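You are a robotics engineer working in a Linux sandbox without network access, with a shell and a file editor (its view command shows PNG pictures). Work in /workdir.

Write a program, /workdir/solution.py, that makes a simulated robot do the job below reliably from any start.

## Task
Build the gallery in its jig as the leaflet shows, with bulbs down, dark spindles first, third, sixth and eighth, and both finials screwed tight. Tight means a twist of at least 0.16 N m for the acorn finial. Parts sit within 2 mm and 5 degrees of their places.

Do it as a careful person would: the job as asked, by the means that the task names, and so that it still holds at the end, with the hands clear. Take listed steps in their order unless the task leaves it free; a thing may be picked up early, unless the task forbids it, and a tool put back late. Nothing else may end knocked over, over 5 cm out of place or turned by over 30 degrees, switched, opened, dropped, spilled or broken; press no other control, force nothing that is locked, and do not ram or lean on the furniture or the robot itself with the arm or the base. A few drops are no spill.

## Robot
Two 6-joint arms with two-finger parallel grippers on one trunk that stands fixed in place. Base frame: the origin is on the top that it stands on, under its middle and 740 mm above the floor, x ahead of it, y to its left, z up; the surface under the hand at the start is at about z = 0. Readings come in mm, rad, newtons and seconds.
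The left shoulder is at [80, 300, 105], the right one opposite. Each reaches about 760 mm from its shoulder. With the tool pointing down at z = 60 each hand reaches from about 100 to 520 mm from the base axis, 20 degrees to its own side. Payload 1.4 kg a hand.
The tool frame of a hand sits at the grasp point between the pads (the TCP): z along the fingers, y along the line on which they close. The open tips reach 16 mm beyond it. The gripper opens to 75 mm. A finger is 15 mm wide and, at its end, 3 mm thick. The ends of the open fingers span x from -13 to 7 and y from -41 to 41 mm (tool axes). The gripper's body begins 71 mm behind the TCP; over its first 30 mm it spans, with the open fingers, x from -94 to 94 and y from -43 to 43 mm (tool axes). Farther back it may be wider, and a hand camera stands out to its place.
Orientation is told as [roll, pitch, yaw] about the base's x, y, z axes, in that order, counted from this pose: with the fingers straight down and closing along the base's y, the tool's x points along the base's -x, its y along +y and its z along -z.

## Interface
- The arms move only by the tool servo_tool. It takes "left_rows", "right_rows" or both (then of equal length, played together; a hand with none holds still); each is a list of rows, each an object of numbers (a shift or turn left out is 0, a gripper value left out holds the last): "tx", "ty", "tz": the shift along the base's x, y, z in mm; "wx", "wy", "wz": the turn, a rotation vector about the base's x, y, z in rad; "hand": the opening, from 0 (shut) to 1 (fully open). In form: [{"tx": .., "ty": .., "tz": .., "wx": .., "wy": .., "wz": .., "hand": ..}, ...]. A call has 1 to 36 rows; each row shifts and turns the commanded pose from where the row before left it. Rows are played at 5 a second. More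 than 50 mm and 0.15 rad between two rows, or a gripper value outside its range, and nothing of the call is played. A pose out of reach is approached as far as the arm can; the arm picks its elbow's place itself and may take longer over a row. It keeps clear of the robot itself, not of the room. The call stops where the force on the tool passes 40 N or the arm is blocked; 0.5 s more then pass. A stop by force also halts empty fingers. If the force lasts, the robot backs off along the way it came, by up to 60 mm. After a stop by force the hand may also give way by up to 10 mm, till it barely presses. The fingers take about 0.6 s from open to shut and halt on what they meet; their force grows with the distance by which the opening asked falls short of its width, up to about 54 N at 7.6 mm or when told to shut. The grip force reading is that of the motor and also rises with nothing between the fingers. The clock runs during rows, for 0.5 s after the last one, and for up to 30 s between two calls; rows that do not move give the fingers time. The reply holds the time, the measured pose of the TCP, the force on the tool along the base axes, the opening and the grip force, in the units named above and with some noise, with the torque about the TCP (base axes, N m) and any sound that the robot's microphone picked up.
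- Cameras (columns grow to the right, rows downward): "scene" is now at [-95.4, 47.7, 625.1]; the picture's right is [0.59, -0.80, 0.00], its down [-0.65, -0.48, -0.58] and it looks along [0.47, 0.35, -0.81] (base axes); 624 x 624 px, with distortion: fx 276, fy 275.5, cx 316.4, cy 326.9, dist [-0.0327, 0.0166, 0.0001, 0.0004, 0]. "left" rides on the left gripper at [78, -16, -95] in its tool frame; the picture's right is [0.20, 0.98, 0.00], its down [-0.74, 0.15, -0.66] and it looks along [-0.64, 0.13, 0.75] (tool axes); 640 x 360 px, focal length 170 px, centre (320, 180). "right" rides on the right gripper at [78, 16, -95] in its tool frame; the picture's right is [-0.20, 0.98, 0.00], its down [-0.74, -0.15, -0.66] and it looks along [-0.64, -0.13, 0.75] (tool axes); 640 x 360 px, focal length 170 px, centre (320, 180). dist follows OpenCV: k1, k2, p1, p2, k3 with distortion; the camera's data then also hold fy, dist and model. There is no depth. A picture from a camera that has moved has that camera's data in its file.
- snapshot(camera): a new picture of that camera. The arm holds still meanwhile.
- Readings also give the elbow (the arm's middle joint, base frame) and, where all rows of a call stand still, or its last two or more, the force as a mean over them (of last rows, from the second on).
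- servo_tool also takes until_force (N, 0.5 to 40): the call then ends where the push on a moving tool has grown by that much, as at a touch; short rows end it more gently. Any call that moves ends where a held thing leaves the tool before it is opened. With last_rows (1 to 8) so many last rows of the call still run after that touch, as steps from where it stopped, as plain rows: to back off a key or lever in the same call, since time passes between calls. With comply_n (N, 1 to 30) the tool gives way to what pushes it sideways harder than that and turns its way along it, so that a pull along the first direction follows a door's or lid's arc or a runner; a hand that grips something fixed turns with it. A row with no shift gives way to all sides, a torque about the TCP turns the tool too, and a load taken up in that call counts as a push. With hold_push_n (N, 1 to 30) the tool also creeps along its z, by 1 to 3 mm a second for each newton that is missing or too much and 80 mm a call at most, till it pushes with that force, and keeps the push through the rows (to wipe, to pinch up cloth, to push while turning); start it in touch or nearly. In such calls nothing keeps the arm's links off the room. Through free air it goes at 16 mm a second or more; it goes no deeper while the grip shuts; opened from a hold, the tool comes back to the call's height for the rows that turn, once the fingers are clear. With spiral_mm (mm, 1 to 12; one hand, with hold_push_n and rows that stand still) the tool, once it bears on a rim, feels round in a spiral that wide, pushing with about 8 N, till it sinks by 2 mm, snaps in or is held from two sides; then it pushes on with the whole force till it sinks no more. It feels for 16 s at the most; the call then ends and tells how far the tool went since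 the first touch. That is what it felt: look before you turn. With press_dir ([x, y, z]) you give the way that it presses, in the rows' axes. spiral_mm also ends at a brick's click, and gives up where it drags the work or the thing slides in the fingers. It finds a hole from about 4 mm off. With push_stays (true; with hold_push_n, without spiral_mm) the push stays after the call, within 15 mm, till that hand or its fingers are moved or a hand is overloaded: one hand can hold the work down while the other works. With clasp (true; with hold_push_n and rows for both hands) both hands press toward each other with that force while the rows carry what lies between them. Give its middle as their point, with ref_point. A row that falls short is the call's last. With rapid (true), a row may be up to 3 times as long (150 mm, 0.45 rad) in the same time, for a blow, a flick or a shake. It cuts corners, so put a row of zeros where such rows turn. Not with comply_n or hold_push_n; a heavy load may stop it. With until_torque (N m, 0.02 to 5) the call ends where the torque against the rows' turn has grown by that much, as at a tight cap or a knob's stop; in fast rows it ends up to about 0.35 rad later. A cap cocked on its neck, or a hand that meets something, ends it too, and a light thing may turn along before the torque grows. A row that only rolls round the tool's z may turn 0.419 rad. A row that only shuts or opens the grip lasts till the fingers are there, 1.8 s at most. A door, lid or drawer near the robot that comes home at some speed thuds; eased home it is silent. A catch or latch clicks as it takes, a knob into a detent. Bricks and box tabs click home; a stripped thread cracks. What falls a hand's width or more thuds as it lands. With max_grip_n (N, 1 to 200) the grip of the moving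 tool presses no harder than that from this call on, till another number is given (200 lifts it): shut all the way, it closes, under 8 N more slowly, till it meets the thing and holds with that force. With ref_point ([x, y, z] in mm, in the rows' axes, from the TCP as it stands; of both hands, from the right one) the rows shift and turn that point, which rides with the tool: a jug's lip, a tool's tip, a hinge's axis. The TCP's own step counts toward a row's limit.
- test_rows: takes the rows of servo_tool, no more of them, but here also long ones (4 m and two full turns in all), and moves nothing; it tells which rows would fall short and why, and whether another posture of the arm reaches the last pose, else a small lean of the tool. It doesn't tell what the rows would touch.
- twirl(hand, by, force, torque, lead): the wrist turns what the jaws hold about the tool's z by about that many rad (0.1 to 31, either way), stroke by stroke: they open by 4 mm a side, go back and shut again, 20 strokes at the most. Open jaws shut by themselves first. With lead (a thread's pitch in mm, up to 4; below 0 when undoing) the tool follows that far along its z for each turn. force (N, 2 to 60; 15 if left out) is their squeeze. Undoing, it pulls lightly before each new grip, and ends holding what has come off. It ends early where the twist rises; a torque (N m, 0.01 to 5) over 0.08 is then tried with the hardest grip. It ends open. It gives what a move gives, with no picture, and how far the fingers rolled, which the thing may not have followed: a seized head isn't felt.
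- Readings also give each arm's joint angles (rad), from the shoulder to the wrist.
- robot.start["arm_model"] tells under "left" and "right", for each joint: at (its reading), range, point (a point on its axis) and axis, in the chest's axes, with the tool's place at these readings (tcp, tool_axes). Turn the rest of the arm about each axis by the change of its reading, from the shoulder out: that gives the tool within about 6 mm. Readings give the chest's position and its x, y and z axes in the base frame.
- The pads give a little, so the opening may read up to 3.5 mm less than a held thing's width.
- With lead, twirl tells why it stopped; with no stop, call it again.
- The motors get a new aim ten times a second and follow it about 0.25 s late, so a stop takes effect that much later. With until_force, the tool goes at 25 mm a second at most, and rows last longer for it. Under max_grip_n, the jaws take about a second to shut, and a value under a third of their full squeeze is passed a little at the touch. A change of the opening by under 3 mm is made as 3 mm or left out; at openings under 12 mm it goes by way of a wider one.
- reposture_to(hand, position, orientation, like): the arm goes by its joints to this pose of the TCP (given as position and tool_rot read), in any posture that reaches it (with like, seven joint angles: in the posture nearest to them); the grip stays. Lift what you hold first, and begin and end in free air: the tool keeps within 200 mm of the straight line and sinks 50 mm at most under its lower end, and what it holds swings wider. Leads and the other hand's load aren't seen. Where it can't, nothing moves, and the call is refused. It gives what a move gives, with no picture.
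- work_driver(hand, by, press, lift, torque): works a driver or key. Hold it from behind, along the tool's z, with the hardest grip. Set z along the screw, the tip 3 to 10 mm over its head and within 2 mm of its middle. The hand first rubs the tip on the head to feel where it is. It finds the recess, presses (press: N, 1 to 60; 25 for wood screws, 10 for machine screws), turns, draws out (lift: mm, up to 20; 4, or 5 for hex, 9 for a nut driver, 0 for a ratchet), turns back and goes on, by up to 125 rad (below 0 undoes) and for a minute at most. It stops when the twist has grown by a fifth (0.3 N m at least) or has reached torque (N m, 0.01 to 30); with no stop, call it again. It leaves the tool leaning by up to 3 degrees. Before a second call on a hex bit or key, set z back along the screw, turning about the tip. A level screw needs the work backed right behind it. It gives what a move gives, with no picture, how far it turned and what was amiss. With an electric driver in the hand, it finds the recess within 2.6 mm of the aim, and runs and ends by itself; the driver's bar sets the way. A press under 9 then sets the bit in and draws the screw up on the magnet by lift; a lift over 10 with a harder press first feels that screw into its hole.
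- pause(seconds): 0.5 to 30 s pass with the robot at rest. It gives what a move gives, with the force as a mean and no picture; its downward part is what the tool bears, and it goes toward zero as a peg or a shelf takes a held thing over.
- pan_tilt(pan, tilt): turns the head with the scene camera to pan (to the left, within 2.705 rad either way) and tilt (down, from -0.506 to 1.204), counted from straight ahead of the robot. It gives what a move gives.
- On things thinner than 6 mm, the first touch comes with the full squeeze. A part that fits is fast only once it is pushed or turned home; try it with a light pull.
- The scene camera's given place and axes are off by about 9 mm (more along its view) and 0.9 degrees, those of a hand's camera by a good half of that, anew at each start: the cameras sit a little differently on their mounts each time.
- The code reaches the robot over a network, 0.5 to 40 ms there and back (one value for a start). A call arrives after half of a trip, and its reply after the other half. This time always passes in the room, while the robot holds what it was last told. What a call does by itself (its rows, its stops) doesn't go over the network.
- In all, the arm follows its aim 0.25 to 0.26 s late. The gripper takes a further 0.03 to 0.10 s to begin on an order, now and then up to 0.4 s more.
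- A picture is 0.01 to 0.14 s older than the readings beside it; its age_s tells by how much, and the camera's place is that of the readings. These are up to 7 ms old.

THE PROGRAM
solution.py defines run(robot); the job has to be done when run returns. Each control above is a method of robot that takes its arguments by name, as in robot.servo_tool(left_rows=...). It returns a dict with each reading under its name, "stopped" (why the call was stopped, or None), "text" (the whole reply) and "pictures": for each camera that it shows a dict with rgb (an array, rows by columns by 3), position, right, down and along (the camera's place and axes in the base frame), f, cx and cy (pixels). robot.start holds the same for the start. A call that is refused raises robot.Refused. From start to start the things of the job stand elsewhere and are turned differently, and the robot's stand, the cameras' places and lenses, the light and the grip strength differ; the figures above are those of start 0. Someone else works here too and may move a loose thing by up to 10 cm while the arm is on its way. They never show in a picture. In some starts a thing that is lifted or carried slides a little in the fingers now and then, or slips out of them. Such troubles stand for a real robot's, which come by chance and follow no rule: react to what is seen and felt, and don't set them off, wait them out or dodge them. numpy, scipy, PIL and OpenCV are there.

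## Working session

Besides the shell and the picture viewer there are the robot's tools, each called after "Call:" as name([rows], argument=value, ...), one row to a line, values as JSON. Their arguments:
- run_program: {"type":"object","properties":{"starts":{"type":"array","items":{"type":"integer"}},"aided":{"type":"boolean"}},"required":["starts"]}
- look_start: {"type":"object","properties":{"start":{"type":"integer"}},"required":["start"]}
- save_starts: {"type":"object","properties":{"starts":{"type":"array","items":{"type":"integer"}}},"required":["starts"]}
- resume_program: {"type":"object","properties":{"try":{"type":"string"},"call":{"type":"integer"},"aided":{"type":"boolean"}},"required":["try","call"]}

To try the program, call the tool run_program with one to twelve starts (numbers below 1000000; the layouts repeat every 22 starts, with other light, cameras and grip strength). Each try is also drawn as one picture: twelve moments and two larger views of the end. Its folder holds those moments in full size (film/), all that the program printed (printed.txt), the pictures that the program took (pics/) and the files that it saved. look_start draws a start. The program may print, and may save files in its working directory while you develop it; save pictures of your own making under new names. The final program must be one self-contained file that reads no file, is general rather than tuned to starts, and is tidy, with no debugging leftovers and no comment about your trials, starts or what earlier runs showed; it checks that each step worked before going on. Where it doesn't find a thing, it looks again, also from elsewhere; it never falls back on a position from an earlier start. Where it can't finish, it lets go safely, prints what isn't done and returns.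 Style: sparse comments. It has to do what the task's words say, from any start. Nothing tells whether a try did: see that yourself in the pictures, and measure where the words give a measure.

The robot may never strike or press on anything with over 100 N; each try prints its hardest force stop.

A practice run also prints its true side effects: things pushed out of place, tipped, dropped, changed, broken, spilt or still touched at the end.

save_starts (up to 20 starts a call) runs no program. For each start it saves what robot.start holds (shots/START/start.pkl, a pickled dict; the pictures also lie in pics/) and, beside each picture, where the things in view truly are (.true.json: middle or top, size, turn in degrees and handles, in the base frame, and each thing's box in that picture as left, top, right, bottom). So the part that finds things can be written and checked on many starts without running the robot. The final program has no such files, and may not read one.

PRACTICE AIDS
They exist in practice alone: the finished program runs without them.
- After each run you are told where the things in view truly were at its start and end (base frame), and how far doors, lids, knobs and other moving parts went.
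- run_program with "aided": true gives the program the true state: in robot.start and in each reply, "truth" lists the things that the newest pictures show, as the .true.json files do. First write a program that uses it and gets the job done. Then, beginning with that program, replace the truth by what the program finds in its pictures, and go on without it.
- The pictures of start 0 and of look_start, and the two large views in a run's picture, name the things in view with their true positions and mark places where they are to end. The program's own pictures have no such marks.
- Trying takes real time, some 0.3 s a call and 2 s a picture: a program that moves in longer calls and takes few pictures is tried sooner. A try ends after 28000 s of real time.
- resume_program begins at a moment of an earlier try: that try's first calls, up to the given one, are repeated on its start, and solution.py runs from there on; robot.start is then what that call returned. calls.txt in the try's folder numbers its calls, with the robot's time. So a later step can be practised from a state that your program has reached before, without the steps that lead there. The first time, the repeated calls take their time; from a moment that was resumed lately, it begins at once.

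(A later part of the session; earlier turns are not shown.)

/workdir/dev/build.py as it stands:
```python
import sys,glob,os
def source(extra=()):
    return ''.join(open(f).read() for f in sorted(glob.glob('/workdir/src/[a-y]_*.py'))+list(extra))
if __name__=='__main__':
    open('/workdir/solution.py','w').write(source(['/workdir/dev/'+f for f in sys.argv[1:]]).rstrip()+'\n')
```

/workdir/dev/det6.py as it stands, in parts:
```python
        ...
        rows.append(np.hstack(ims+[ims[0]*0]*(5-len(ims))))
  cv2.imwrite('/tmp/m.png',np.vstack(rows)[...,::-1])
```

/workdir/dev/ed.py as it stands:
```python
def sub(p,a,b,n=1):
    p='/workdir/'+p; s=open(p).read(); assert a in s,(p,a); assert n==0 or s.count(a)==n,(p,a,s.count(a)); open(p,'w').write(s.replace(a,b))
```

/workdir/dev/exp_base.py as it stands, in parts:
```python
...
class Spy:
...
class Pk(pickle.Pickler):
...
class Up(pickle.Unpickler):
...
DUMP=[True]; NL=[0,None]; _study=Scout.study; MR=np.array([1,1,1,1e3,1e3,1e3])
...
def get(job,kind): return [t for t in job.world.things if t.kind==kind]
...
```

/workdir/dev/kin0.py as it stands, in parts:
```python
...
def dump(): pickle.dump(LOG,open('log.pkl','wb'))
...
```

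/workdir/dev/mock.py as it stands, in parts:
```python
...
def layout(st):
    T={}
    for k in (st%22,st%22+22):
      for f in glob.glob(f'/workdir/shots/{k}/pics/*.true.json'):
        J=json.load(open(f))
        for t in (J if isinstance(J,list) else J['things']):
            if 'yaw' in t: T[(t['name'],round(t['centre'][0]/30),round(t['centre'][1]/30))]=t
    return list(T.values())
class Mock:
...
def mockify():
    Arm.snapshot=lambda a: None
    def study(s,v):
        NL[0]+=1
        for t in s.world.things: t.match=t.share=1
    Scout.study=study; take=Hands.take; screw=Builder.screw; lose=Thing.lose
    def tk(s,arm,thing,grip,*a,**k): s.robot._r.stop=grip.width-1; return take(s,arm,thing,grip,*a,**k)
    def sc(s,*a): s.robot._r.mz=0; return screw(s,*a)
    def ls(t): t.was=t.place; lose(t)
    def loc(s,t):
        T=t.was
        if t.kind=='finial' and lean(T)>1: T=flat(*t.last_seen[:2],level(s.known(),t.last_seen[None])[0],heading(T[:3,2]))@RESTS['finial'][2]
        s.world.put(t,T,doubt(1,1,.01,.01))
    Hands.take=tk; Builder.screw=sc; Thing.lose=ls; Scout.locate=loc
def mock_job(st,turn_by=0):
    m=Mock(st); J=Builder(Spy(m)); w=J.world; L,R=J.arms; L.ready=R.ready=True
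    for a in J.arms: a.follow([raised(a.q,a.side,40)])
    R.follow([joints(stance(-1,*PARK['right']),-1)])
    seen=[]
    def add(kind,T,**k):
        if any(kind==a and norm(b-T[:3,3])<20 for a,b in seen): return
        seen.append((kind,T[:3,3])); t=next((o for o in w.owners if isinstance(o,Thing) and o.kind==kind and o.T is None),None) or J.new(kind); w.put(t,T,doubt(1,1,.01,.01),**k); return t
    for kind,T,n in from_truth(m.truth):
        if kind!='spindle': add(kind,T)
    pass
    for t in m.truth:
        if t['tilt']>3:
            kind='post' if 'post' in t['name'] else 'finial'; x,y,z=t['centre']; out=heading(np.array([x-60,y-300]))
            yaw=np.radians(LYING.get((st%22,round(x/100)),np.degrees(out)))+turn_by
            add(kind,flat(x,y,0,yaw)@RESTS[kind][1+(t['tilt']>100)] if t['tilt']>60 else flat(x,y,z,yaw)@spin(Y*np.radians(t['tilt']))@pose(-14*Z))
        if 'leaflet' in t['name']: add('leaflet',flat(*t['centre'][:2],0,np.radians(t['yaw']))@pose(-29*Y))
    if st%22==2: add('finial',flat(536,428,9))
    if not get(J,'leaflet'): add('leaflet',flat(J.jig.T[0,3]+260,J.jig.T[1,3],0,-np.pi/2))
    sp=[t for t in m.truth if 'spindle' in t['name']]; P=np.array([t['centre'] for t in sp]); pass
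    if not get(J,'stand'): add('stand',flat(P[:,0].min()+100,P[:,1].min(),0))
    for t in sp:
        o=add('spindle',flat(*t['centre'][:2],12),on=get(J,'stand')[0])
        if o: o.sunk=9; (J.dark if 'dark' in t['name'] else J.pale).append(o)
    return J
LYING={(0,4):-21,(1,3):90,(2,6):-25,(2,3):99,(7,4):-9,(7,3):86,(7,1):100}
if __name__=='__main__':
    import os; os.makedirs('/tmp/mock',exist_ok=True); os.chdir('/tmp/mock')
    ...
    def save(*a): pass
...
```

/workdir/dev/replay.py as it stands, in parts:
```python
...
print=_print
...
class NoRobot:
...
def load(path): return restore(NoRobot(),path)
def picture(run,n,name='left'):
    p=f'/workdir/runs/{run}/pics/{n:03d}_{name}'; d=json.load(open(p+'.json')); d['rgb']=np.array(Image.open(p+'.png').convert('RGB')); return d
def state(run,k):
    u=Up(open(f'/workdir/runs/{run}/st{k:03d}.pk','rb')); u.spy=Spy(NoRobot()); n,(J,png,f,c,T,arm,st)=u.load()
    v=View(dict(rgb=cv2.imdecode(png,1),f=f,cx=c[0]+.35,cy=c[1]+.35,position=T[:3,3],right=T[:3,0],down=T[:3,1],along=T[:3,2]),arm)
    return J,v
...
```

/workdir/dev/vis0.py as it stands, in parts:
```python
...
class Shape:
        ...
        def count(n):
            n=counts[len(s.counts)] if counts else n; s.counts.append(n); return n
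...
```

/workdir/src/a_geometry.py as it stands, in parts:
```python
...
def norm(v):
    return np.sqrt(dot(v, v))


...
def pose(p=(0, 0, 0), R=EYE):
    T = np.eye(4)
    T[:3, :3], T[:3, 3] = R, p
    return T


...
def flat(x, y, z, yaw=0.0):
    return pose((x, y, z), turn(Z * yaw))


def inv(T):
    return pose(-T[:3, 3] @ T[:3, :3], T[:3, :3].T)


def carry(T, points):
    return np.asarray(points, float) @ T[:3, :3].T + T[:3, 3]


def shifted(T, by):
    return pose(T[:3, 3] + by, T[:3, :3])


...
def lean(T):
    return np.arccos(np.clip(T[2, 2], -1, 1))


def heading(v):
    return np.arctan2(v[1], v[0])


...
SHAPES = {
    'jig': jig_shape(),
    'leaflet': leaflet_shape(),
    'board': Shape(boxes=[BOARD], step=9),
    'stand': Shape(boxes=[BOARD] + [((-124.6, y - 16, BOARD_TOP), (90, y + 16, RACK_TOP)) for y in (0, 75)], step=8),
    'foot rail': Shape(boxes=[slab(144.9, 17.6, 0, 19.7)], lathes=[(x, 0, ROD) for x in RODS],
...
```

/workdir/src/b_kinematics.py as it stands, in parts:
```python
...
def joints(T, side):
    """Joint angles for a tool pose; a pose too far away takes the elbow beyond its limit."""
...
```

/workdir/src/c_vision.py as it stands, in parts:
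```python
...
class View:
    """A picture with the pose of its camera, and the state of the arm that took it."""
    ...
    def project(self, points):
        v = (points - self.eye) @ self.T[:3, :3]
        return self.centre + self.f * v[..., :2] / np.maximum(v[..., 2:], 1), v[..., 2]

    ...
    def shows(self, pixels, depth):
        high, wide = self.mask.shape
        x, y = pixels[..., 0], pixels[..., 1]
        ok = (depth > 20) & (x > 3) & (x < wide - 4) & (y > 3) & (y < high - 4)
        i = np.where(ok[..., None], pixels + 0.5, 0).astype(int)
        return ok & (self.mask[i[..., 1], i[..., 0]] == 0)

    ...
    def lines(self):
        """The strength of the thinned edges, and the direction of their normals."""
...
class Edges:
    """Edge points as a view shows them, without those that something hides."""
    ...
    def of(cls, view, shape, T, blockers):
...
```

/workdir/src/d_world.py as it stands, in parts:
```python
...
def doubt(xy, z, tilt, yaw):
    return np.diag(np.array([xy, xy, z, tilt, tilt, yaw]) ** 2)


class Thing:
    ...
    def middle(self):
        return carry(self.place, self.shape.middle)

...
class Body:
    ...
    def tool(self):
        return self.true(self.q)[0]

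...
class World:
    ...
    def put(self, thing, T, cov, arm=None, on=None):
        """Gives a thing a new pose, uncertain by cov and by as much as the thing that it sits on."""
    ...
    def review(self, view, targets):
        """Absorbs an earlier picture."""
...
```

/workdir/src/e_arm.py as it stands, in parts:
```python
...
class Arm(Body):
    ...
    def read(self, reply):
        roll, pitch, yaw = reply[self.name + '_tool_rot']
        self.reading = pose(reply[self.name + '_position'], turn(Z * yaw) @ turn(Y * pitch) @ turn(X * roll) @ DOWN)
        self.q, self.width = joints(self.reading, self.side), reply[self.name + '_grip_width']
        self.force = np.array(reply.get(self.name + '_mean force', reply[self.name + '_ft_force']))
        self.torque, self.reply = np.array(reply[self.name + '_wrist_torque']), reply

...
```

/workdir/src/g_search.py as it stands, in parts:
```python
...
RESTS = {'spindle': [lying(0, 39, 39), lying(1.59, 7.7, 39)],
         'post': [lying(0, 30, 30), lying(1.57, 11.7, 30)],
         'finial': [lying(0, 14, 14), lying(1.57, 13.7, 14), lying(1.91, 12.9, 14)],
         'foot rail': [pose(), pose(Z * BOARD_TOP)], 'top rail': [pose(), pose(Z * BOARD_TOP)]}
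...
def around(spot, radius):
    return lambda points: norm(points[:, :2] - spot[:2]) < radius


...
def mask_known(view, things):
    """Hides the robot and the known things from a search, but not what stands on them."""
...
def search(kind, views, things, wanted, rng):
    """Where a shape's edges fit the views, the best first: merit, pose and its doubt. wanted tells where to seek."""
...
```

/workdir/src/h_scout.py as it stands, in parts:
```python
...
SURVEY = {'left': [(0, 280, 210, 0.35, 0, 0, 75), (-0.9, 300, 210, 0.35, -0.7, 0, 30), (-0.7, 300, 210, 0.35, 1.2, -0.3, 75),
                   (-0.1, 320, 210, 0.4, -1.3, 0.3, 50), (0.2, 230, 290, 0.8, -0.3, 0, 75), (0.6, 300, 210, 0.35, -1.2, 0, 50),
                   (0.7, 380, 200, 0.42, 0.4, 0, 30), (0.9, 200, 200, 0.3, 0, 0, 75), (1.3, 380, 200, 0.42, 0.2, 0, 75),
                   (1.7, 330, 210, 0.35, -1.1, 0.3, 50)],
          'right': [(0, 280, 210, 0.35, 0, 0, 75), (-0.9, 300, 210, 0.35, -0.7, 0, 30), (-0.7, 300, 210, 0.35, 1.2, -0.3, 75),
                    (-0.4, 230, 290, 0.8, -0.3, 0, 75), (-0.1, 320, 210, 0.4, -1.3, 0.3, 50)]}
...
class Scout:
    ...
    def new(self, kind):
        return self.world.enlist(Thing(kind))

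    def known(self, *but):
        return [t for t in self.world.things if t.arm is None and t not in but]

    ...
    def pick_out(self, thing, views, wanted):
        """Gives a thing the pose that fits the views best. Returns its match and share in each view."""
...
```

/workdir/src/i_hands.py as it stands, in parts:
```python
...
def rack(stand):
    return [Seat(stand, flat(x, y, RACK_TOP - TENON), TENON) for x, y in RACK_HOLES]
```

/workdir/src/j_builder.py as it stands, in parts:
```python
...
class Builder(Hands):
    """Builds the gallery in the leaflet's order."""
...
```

```bash
cd /workdir; cat > dev/sv.py <<'E'
"""offline survey: rebuilds the sweep's views of a run, with the large things placed"""
exec(open('/workdir/dev/replay.py').read())
_ns={}; exec(open('/workdir/dev/mock.py').read().split("class Mock")[0],_ns); layout=_ns['layout']
DUMP[0]=False
def hand_view(run,n,arm,Q):
    p=picture(run,n,arm.name); row=Q[(Q[:,0]<=n)&(Q[:,1]==arm.side)][-1]
    arm.q=row[8:14].copy(); arm.sense=row[20:26].copy(); return p
def numbers(run,name='left'): return sorted(int(os.path.basename(f)[:3]) for f in glob.glob(f'/workdir/runs/{run}/pics/*_{name}.png'))[1:]
def prepared(run,extra=0):
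    """state at the first close look, and the sweep's views (and the next few close ones)"""
    J,v=state(run,1); Q=np.loadtxt(f'/workdir/runs/{run}/q.txt'); arm=J.arms[0]; keep=arm.q,arm.sense,arm.width; views=[]
    scene=min(int(os.path.basename(f)[:3]) for f in glob.glob(f'/workdir/runs/{run}/pics/*_scene.png') if '000' not in os.path.basename(f))
    ns=numbers(run); first=[n for n in ns if n<scene]
    for k,n in enumerate(first+[n for n in ns if n>scene][:extra]):
        p=picture(run,n); C=View(p).T; arm.q=joints(C@inv(arm.mount),1); arm.width=SURVEY['left'][k][-1] if k<len(first)==10 else 75
        i=np.argmin(np.abs(Q[:,8:14]-arm.q).max(1)+9*(Q[:,1]<0)); arm.q=Q[i,8:14].copy(); arm.sense=Q[i,20:26].copy()
        views.append(View(p,arm))
    arm.q,arm.sense,arm.width=keep
    return J,views
def truths(run,word):
    out=[]
    for t in layout(int(run.split('start')[1])):
        if word in t['name'] and all(norm(np.array(t['centre'])-o)>15 for o in out): out.append(np.array(t['centre']))
    return out
E
cat > /tmp/s2.py <<'E'
exec(open('/workdir/dev/sv.py').read())
run=sys.argv[1]; J,views=prepared(run); print([(t.kind,t.middle.round()) for t in J.known() if t.kind!='spindle'])
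for v in views: J.world.review(v,J.known()); mask_known(v,J.known())
tr=min(truths(run,'post'),key=lambda p:p[2]); print(tr)
rng=np.random.default_rng(0)
for name,w in (('near',around(tr,40)),('all',on_table)):
    t0=time.time(); res=search('post',views,J.known(),w,rng); print(name,time.time()-t0)
    for m,T,_ in res[:8]: print('   %.3f'%m,carry(T,SHAPES['post'].middle).round(),T[:3,2])
    if name=='near': best=res[0][1]
ims=[]
for v in views:
    px,d=v.project(carry(best,SHAPES['post'].middle))
    if v.shows(px,d):
        h=45; x,y=px.astype(int); cut=lambda im:cv2.resize(np.pad(im,((h,h),(h,h),(0,0)))[y:y+2*h,x:x+2*h],None,fx=4,fy=4,interpolation=cv2.INTER_NEAREST)
        a=cut(v.rgb); b=cut(np.repeat((v.lines()[0]*255).astype(np.uint8)[...,None],3,2))
        e=Edges.of(v,SHAPES['post'],best,[])
        for q,k in zip(e.pixels,e.kind):
            for im in (a,b): cv2.circle(im,tuple(((q-[x-h,y-h]+.5)*4).astype(int)),1,(0,255,255) if k==0 else (255,0,255),-1)
        ims.append(np.vstack([a[::-1,::-1],b[::-1,::-1]]))
Image.fromarray(np.hstack(ims)).save('/tmp/m.png')
E
python /tmp/s2.py 037_start120
```

```text
[('jig', array([339., 328.,  17.])), ('foot rail', array([339., 548.,  62.])), ('top rail', array([339., 623.,  17.])), ('stand', array([338.,  13.,  10.])), ('leaflet', array([594., 330., 133.])), ('board', array([339., 642.,   4.]))]
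[129. 681.  11.]
near 3.8465259075164795
   0.242 [135. 664.  12.] [1.   0.04 0.  ]
   0.233 [136. 665.  12.] [-1.    0.07  0.  ]
   0.224 [136. 657.  12.] [-0.98  0.17  0.  ]
   0.202 [137. 656.  12.] [ 0.99 -0.11  0.  ]
   0.186 [132. 677.  12.] [-1.   -0.04  0.  ]
   0.176 [121. 666.  12.] [ 0.99 -0.11  0.  ]
   0.170 [112. 665.  12.] [-1.    0.06  0.  ]
   0.167 [130. 656.  27.] [-0.82 -0.26  0.51]
all 7.942083835601807
   0.316 [296. 754.  39.] [0. 0. 1.]
   0.271 [297. 753.  40.] [-0.03 -0.01  1.  ]
   0.260 [412. 709.  31.] [ 0.39  0.75 -0.54]
   0.259 [ 706. -283.   12.] [0.12 0.99 0.  ]
   0.253 [ 706. -147.   12.] [ 0.1  -0.99  0.  ]
   0.252 [ 706. -149.   12.] [-0.09  1.    0.  ]
   0.251 [702. 784.  12.] [-0.26  0.96  0.  ]
   0.249 [703. 783.  12.] [ 0.26 -0.96  0.  ]
```

View /tmp/m.png

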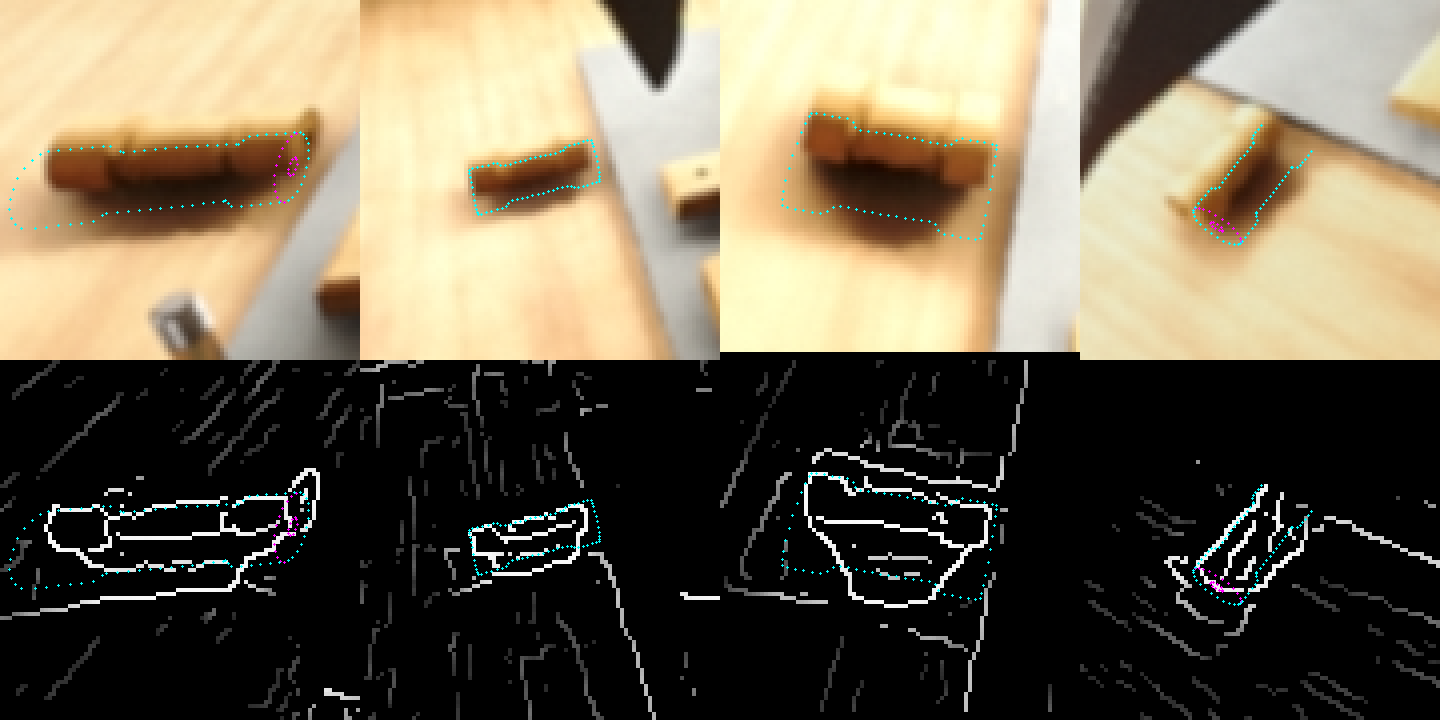

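```bash
cd /workdir; cat >> dev/sv.py <<'E'
def strip(views,kind,T,k=3,h=50,most=7):
    ims=[]; sh=SHAPES[kind]
    for v in views:
        px,d=v.project(carry(T,sh.middle))
        if v.shows(px,d):
            x,y=px.astype(int); cut=lambda im:cv2.resize(np.pad(im,((h,h),(h,h),(0,0)))[y:y+2*h,x:x+2*h],None,fx=k,fy=k,interpolation=cv2.INTER_CUBIC)
            a=cut(v.rgb); b=cut(np.repeat((v.lines()[0]*200).astype(np.uint8)[...,None],3,2)); e=Edges.of(v,sh,T,[])
            for q,kk in zip(e.pixels,e.kind): cv2.circle(b,tuple(((q-[x-h,y-h]+.5)*k).astype(int)),2,(0,255,255) if kk==0 else (255,0,255),-1)
            ims.append(np.vstack([a[::-1,::-1],b[::-1,::-1]]))
    ims=ims[-most:]
    return np.hstack(ims+[np.zeros((4*h*k,2*h*k,3),np.uint8)]*(most-len(ims)))
E
cat > /tmp/s3.py <<'E'
exec(open('/workdir/dev/sv.py').read())
rows=[]
J,views=prepared('037_start120')
for v in views: J.world.review(v,J.known()); mask_known(v,J.known())
T=flat(133,679,0,np.radians(1))@RESTS['post'][1]; rows.append(strip(views,'post',T,most=6))
J,views=prepared('037_start111',60)
print(len(views))
views=views[:10]+[v for v in views[10:] if norm(v.eye-[346,820,0])<330]
for v in views: J.world.review(v,J.known()); mask_known(v,J.known())
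T=flat(341,818,0,np.radians(91))@RESTS['post'][1]; rows.append(strip(views,'post',T,most=6))
Image.fromarray(np.vstack(rows)).save('/tmp/m.png')
E
python /tmp/s3.py
```

```text
70
```

View /tmp/m.png

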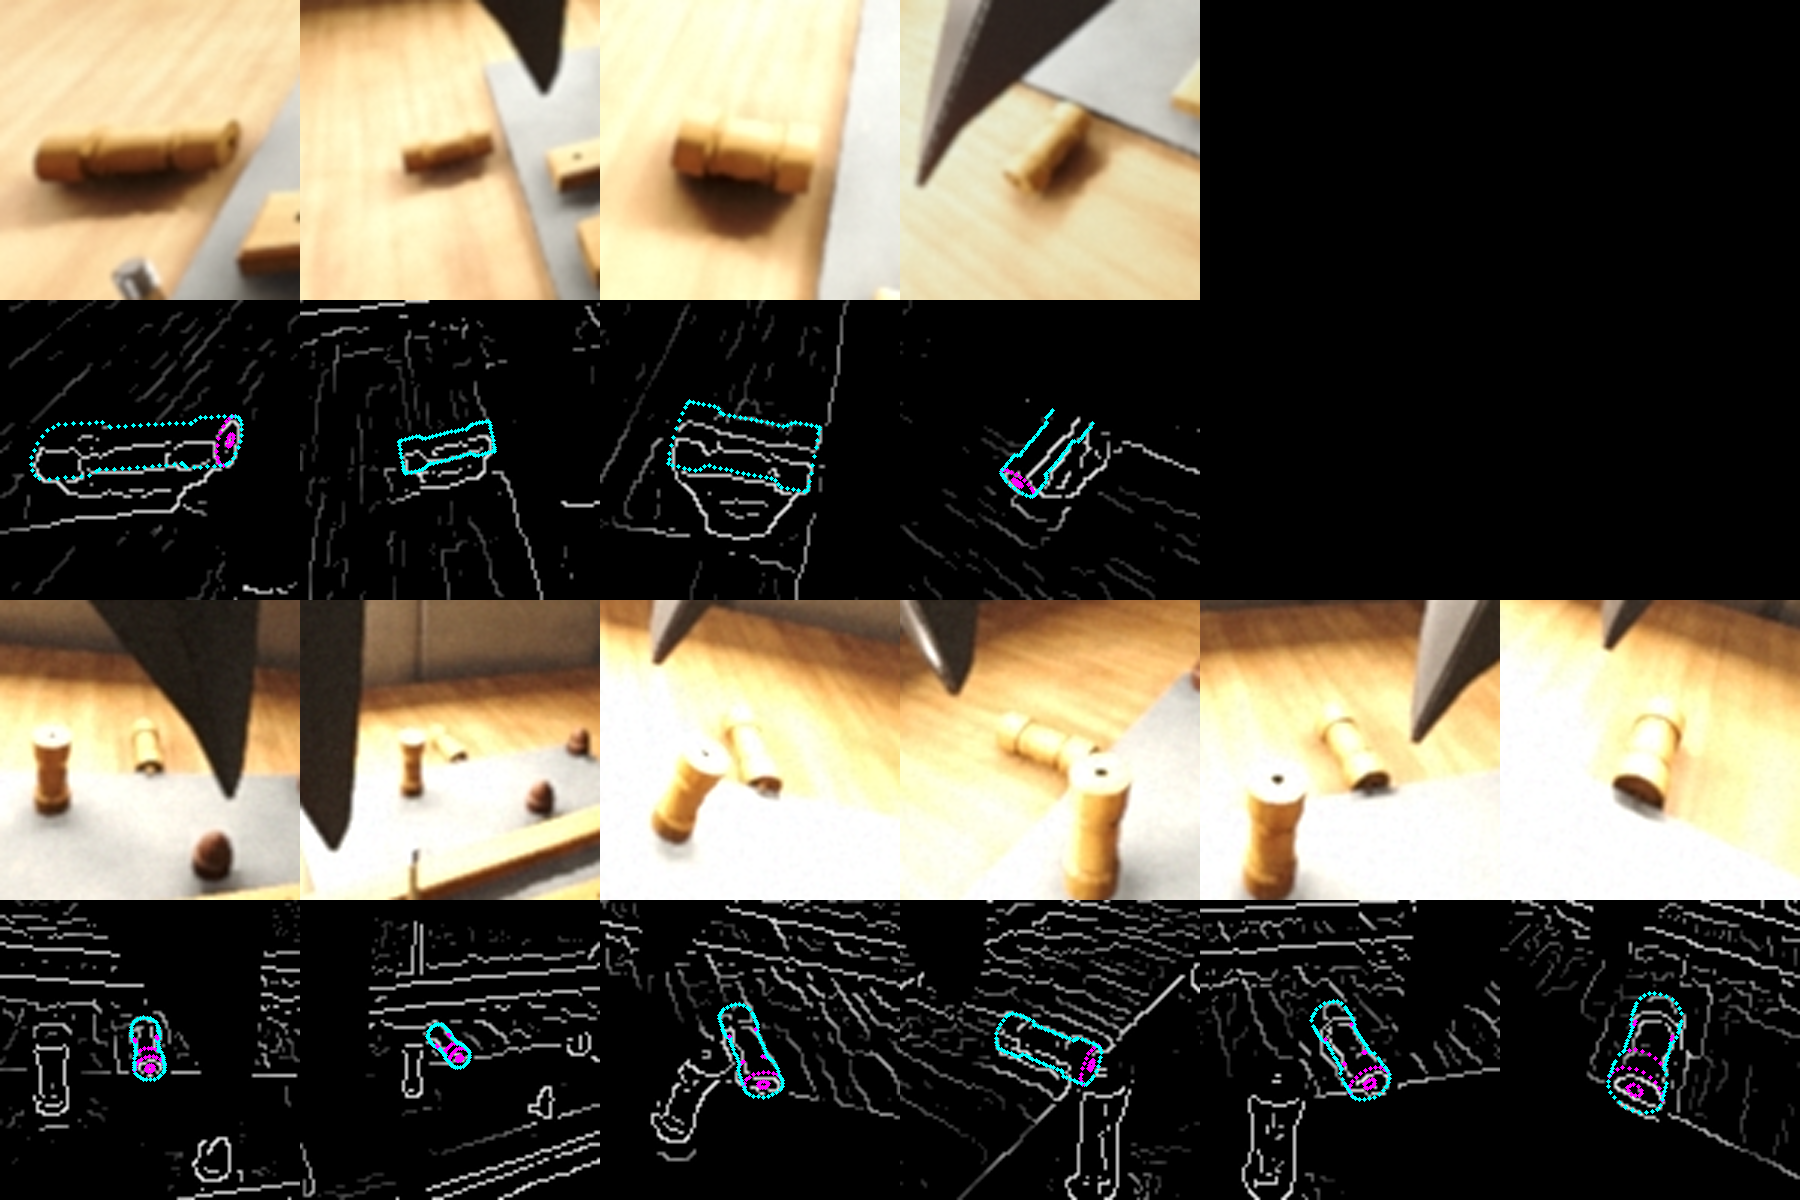

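```bash
cd /workdir; cat > dev/mkset.py <<'E'
"""rebuilds survey views of runs from their pictures alone -> /tmp/set/<run>.pk"""
exec(open('/workdir/dev/sv.py').read())
os.makedirs('/tmp/set',exist_ok=True)
_ns2=dict(globals()); exec(open('/workdir/dev/mock.py').read().split("if __name__")[0],_ns2)
def rebuild(run):
    st=int(run.split('start')[1]); lay=st%22; m=_ns2['Mock'](lay); J=Builder(Spy(m)); arm=J.arms[0]; w=J.world
    log=open(f'/workdir/runs/{run}/log.txt').read(); import re
    end=re.search(r'CHECKPOINT survey call (\d+)',log); end=int(end[1]) if end else 999
    scene=min(int(os.path.basename(f)[:3]) for f in glob.glob(f'/workdir/runs/{run}/pics/*_scene.png') if '000' not in os.path.basename(f))
    ns=numbers(run); first=[n for n in ns if n<scene]
    calls=[l.split() for l in open(f'/workdir/runs/{run}/calls.txt')]
    lying=[p for p in truths(run,'post') if p[2]<20]
    views=[]; qf=f'/workdir/runs/{run}/q.txt'; Q=np.loadtxt(qf) if os.path.exists(qf) and os.path.getsize(qf) else None
    snaps=[int(c[0]) for c in calls if c[-1]=='snapshot']; allpics=sorted(int(os.path.basename(f)[:3]) for f in glob.glob(f'/workdir/runs/{run}/pics/*.png') if '000_' not in f)
    for k,n in enumerate(ns):
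        if snaps[allpics.index(n)]>end: break
        p=picture(run,n); C=View(p).T; tool=C@inv(arm.mount)
        close=n>scene and lying and min(norm(np.cross(lying[0]-tool[:3,3],tool[:3,2])),99)<45 and norm(lying[0]-tool[:3,3])<230
        other=n>scene and len(views)<len(first)+3 and not close and n<scene+12
        if n>scene and not (close or other): continue
        arm.q=joints(tool,1); arm.width=SURVEY['left'][k][-1] if k<len(first)==10 else 75; arm.sense=np.zeros(6)
        if Q is not None:
            i=np.argmin(np.abs(Q[:,8:14]-arm.q).max(1)+9*(Q[:,1]<0)); arm.sense=Q[i,20:26].copy()
        v=View(p,arm); v.tag='sweep' if n<scene else 'close' if close else 'other'; v.n=n; views.append(v)
    M=_ns2['mock_job'](lay); shift=np.zeros(3); made=[]
    for kind in ('jig','stand','foot rail','top rail','board','leaflet'):
        o=get(M,kind)
        if not o: continue
        t=next((x for x in w.owners if isinstance(x,Thing) and x.kind==kind),None) or J.new(kind)
        w.put(t,shifted(o[0].T,shift),doubt(12 if kind=='jig' else 25 if kind=='leaflet' else 4,.2,.001,.02))
        for v in views: w.review(v,J.known()+[None])
        if kind=='jig': shift=(t.T[:3,3]-o[0].T[:3,3])*[1,1,0]
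    if not get(J,'board'):
        J.pick_out(J.new('board'),views,on_table)
    for s in rack(get(J,'stand')[0]): w.put(J.new('spindle'),s.T,doubt(.7,.3,.02,1e-4),on=s.on)
    for v in views: w.review(v,J.known())
    shift=(J.top.T[:3,3]-M.top.T[:3,3])*[1,1,0]
    ref={k:[shifted(t.T,shift) for t in get(M,k)] for k in ('post','finial')}
    pack=[(cv2.imencode('.png',v.rgb)[1],v.f,v.centre,v.T,v.state,v.tag,v.n) for v in views]
    J.robot=Spy(NoRobot())
    with open(f'/tmp/set/{run}.pk','wb') as f: Pk(f).dump((J,pack,ref))
    print(run,shift.round(1),[v.tag[0] for v in views].count('c'),[t.kind for t in J.known() if t.kind!='spindle'],flush=True)
for run in sys.argv[1:]:
    try: rebuild(run)
    except Exception as e:
        import traceback; print(run,traceback.format_exc()[-400:])
E
cat >> dev/sv.py <<'E'
def case(run):
    u=Up(open(f'/tmp/set/{run}.pk','rb')); u.spy=Spy(NoRobot()); J,pack,ref=u.load(); views=[]; arm=J.arms[0]
    for png,f,c,T,st,tag,n in pack:
        v=View(dict(rgb=cv2.imdecode(png,1),f=f,cx=c[0]+.35,cy=c[1]+.35,position=T[:3,3],right=T[:3,0],down=T[:3,1],along=T[:3,2]),arm); v.state=st; v.tag=tag; v.n=n; views.append(v)
    return J,views,ref
def masked(J,views):
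    for v in views: J.world.review(v,[]); mask_known(v,J.known())
E
export OMP_NUM_THREADS=1 OPENBLAS_NUM_THREADS=1
(python dev/mkset.py 037_start120 037_start111 037_start114 037_start112 037_start117 036_start106 > /tmp/a.txt 2>&1 &
python dev/mkset.py 034_start62 033_start54 030_start45 030_start48 029_start46 029_start51 > /tmp/b.txt 2>&1; wait); cat /tmp/a.txt /tmp/b.txt
```

```text
PICK board [339. 643.   4.] axis [-1.  0. -0.] lean 0 rating 0.85 84 88 88 93 87 91 67 98 92 89 61 9.4s
037_start120 [ 4.3 -1.  -0. ] 0 ['jig', 'foot rail', 'top rail', 'stand', 'leaflet', 'board']
PICK board [329. 642.   4.] axis [-1.    0.01 -0.  ] lean 0 rating 0.77 72 57 89 77 78 78 58 99 8.1s
037_start111 [-5.8 -1.7 -0. ] 0 ['jig', 'foot rail', 'top rail', 'stand', 'leaflet', 'board']
037_start114 Traceback (most recent call last):
  File "/workdir/dev/mkset.py", line 44, in <module>
    try: rebuild(run)
         ~~~~~~~^^^^^
  File "/workdir/dev/mkset.py", line 17, in rebuild
    p=picture(run,n); C=View(p).T; tool=C@inv(arm.mount)
  File "<string>", line 9, in picture
FileNotFoundError: [Errno 2] No such file or directory: '/workdir/runs/037_start114/pics/100_left.json'

037_start112 [-4.3 -0.4 -0. ] 3 ['jig', 'foot rail', 'top rail', 'stand', 'board', 'leaflet']
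PICK board [213. 650.   5.] axis [-1.   -0.01  0.  ] lean 0 rating 0.89 96 76 100 97 100 91 82 84 93 97 86 77 95 100 10.9s
037_start117 [-22.3   6.1   0. ] 3 ['jig', 'foot rail', 'top rail', 'stand', 'leaflet', 'board']
PICK board [227. 646.   4.] axis [-1.  0.  0.] lean 0 rating 0.86 96 100 100 100 89 93 74 79 90 72 86 92 96 84 83 12.3s
036_start106 [-8.6  0.8  0. ] 4 ['jig', 'foot rail', 'top rail', 'stand', 'leaflet', 'board']
PICK board [228. 646.   5.] axis [ 1. -0. -0.] lean 0 rating 0.92 96 100 95 95 88 93 81 96 92 98 97 92 100 96 11.7s
034_start62 [-8.  1.  0.] 3 ['jig', 'foot rail', 'top rail', 'stand', 'leaflet', 'board']
PICK board [339. 644.   4.] axis [ 1. -0. -0.] lean 0 rating 0.89 89 92 92 95 93 82 100 90 85 84 82 83 100 11.1s
033_start54 [ 4.2 -0.7  0. ] 3 ['jig', 'foot rail', 'top rail', 'stand', 'leaflet', 'board']
PICK board [328. 643.   4.] axis [ 1. -0.  0.] lean 0 rating 0.89 96 91 100 93 89 93 72 100 95 92 83 93 89 68 11.3s
030_start45 [-6.5 -0.6 -0. ] 3 ['jig', 'foot rail', 'top rail', 'stand', 'leaflet', 'board']
PICK board [326. 644.   4.] axis [-1. -0. -0.] lean 0 rating 0.88 86 90 92 96 94 90 75 91 97 98 62 96 72 100 11.2s
030_start48 [-8.7 -0.1  0. ] 3 ['jig', 'foot rail', 'top rail', 'stand', 'leaflet', 'board']
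029_start46 [-4.6 -0.4 -0. ] 3 ['jig', 'foot rail', 'top rail', 'stand', 'board', 'leaflet']
PICK board [213. 651.   4.] axis [-1.   -0.01  0.  ] lean 0 rating 0.88 97 75 100 100 98 91 70 89 88 94 77 83 91 95 10.8s
029_start51 [-22.1   6.3   0. ] 3 ['jig', 'foot rail', 'top rail', 'stand', 'leaflet', 'board']
```

```bash
cd /workdir; sed -i "s/int(os.path.basename(f)\[:3\])/int(os.path.basename(f).split('_')[0])/g; s/'000' not in os.path.basename(f)/not os.path.basename(f).startswith('000_')/; s/if '000_' not in f)/if '\/000_' not in f)/" dev/sv.py dev/mkset.py
python - <<'E'
exec(open('/workdir/dev/ed.py').read())
sub('/workdir/dev/mkset.py',"ref={k:[shifted(t.T,shift) for t in get(M,k)] for k in ('post','finial')}","""a0,a1,b0,b1=[t.T[:3,3]*[1,1,0] for t in (get(M,'stand')[0],M.top,get(J,'stand')[0],J.top)]; G=flat(*b1,heading(b1-b0)-heading(a1-a0))@pose(-a1)
    ref={k:[G@t.T for t in get(M,k)] for k in ('post','finial')}""")
E
export OMP_NUM_THREADS=1 OPENBLAS_NUM_THREADS=1
(python dev/mkset.py 037_start120 037_start111 037_start114 037_start112 037_start117 036_start106 > /tmp/a.txt 2>&1 &
python dev/mkset.py 034_start62 033_start54 030_start45 030_start48 029_start46 029_start51 > /tmp/b.txt 2>&1; wait); grep -hv PICK /tmp/a.txt /tmp/b.txt | cut -c1-60
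cat > /tmp/s4.py <<'E'
exec(open('/workdir/dev/sv.py').read())
rows=[]
for run in sys.argv[1:]:
    J,views,ref=case(run); masked(J,views); T0=[T for T in ref['post'] if lean(T)>1][0]; c=carry(T0,SHAPES['post'].middle)
    res=search('post',views,J.known(),around(c,35),np.random.default_rng(0)); print(run,c.round())
    for m,T,_ in res[:4]: print('   %.3f'%m,(carry(T,SHAPES['post'].middle)-c).round(),T[:3,2])
    rows.append(strip([v for v in views if v.tag=='close'][-3:],'post',res[0][1],most=3,h=45))
Image.fromarray(np.vstack([np.hstack(rows[i:i+2]) for i in range(0,len(rows),2)])).save('/tmp/m.png')
E
python /tmp/s4.py 037_start114 036_start106 033_start54 030_start45 037_start117 037_start112
```

```text
037_start120 [ 4.3 -1.  -0. ] 0 ['jig', 'foot rail', 'top ra
037_start111 [-5.8 -1.7 -0. ] 0 ['jig', 'foot rail', 'top ra
037_start114 [-8.3 -0.7 -0. ] 3 ['jig', 'foot rail', 'top ra
037_start112 [-4.3 -0.4 -0. ] 3 ['jig', 'foot rail', 'top ra
037_start117 [-22.3   6.1   0. ] 3 ['jig', 'foot rail', 'top
036_start106 [-8.6  0.8  0. ] 4 ['jig', 'foot rail', 'top ra
034_start62 [-8.  1.  0.] 3 ['jig', 'foot rail', 'top rail',
033_start54 [ 4.2 -0.7  0. ] 3 ['jig', 'foot rail', 'top rai
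030_start45 [-6.5 -0.6 -0. ] 3 ['jig', 'foot rail', 'top rai
030_start48 [-8.7 -0.1  0. ] 3 ['jig', 'foot rail', 'top rai
029_start46 [-4.6 -0.4 -0. ] 3 ['jig', 'foot rail', 'top rai
029_start51 [-22.1   6.3   0. ] 3 ['jig', 'foot rail', 'top 
037_start114 [130. 675.  12.]
   0.257 [  5. -12.   0.] [0.93 0.37 0.  ]
   0.255 [  5. -12.   0.] [-0.93 -0.38  0.  ]
   0.253 [ 0. -0.  0.] [-0.94 -0.34  0.  ]
   0.251 [ 0. -0.  0.] [0.93 0.36 0.  ]
036_start106 [423. 604.  12.]
   0.255 [ 1. -1.  0.] [ 0.99 -0.11  0.  ]
   0.247 [ 0. -1.  0.] [-1.   0.1  0. ]
   0.237 [-2. -2.  4.] [ 0.99 -0.03 -0.12]
   0.234 [-2. -3.  5.] [-0.99  0.09  0.07]
033_start54 [133. 680.  12.]
   0.337 [-0. -1.  0.] [-1.   -0.01  0.  ]
   0.336 [ 0. -1.  0.] [1.   0.01 0.  ]
   0.236 [  2. -12.   0.] [1.   0.08 0.  ]
   0.230 [  2. -23.   0.] [ 1.   -0.08  0.  ]
030_start45 [340. 819.  12.]
   0.282 [1. 0. 0.] [ 0.07 -1.    0.  ]
   0.281 [2. 0. 0.] [-0.08  1.    0.  ]
   0.255 [ 1.  1. -1.] [ 0.01 -1.    0.06]
   0.191 [  2. -15.   3.] [-0.03 -0.99  0.15]
037_start117 [ 80. 837.  12.]
   0.296 [-2. -1.  0.] [-0.18  0.98  0.  ]
   0.292 [-2. -1.  0.] [ 0.17 -0.99  0.  ]
   0.286 [  0. -15.   0.] [-0.16  0.99  0.  ]
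   0.285 [  0. -15.   0.] [ 0.15 -0.99  0.  ]
037_start112 [306. 575.  12.]
   0.271 [1. 1. 0.] [-0.12  0.99  0.  ]
   0.267 [1. 1. 0.] [ 0.13 -0.99  0.  ]
   0.236 [1. 1. 0.] [-0.1   0.99  0.02]
   0.208 [-1.  1.  4.] [-0.24  0.96  0.18]Traceback (most recent call last):
  File "<stdin>", line 2, in <module>
  File "<string>", line 2, in sub
FileNotFoundError: [Errno 2] No such file or directory: '/workdir//workdir/dev/mkset.py'
```

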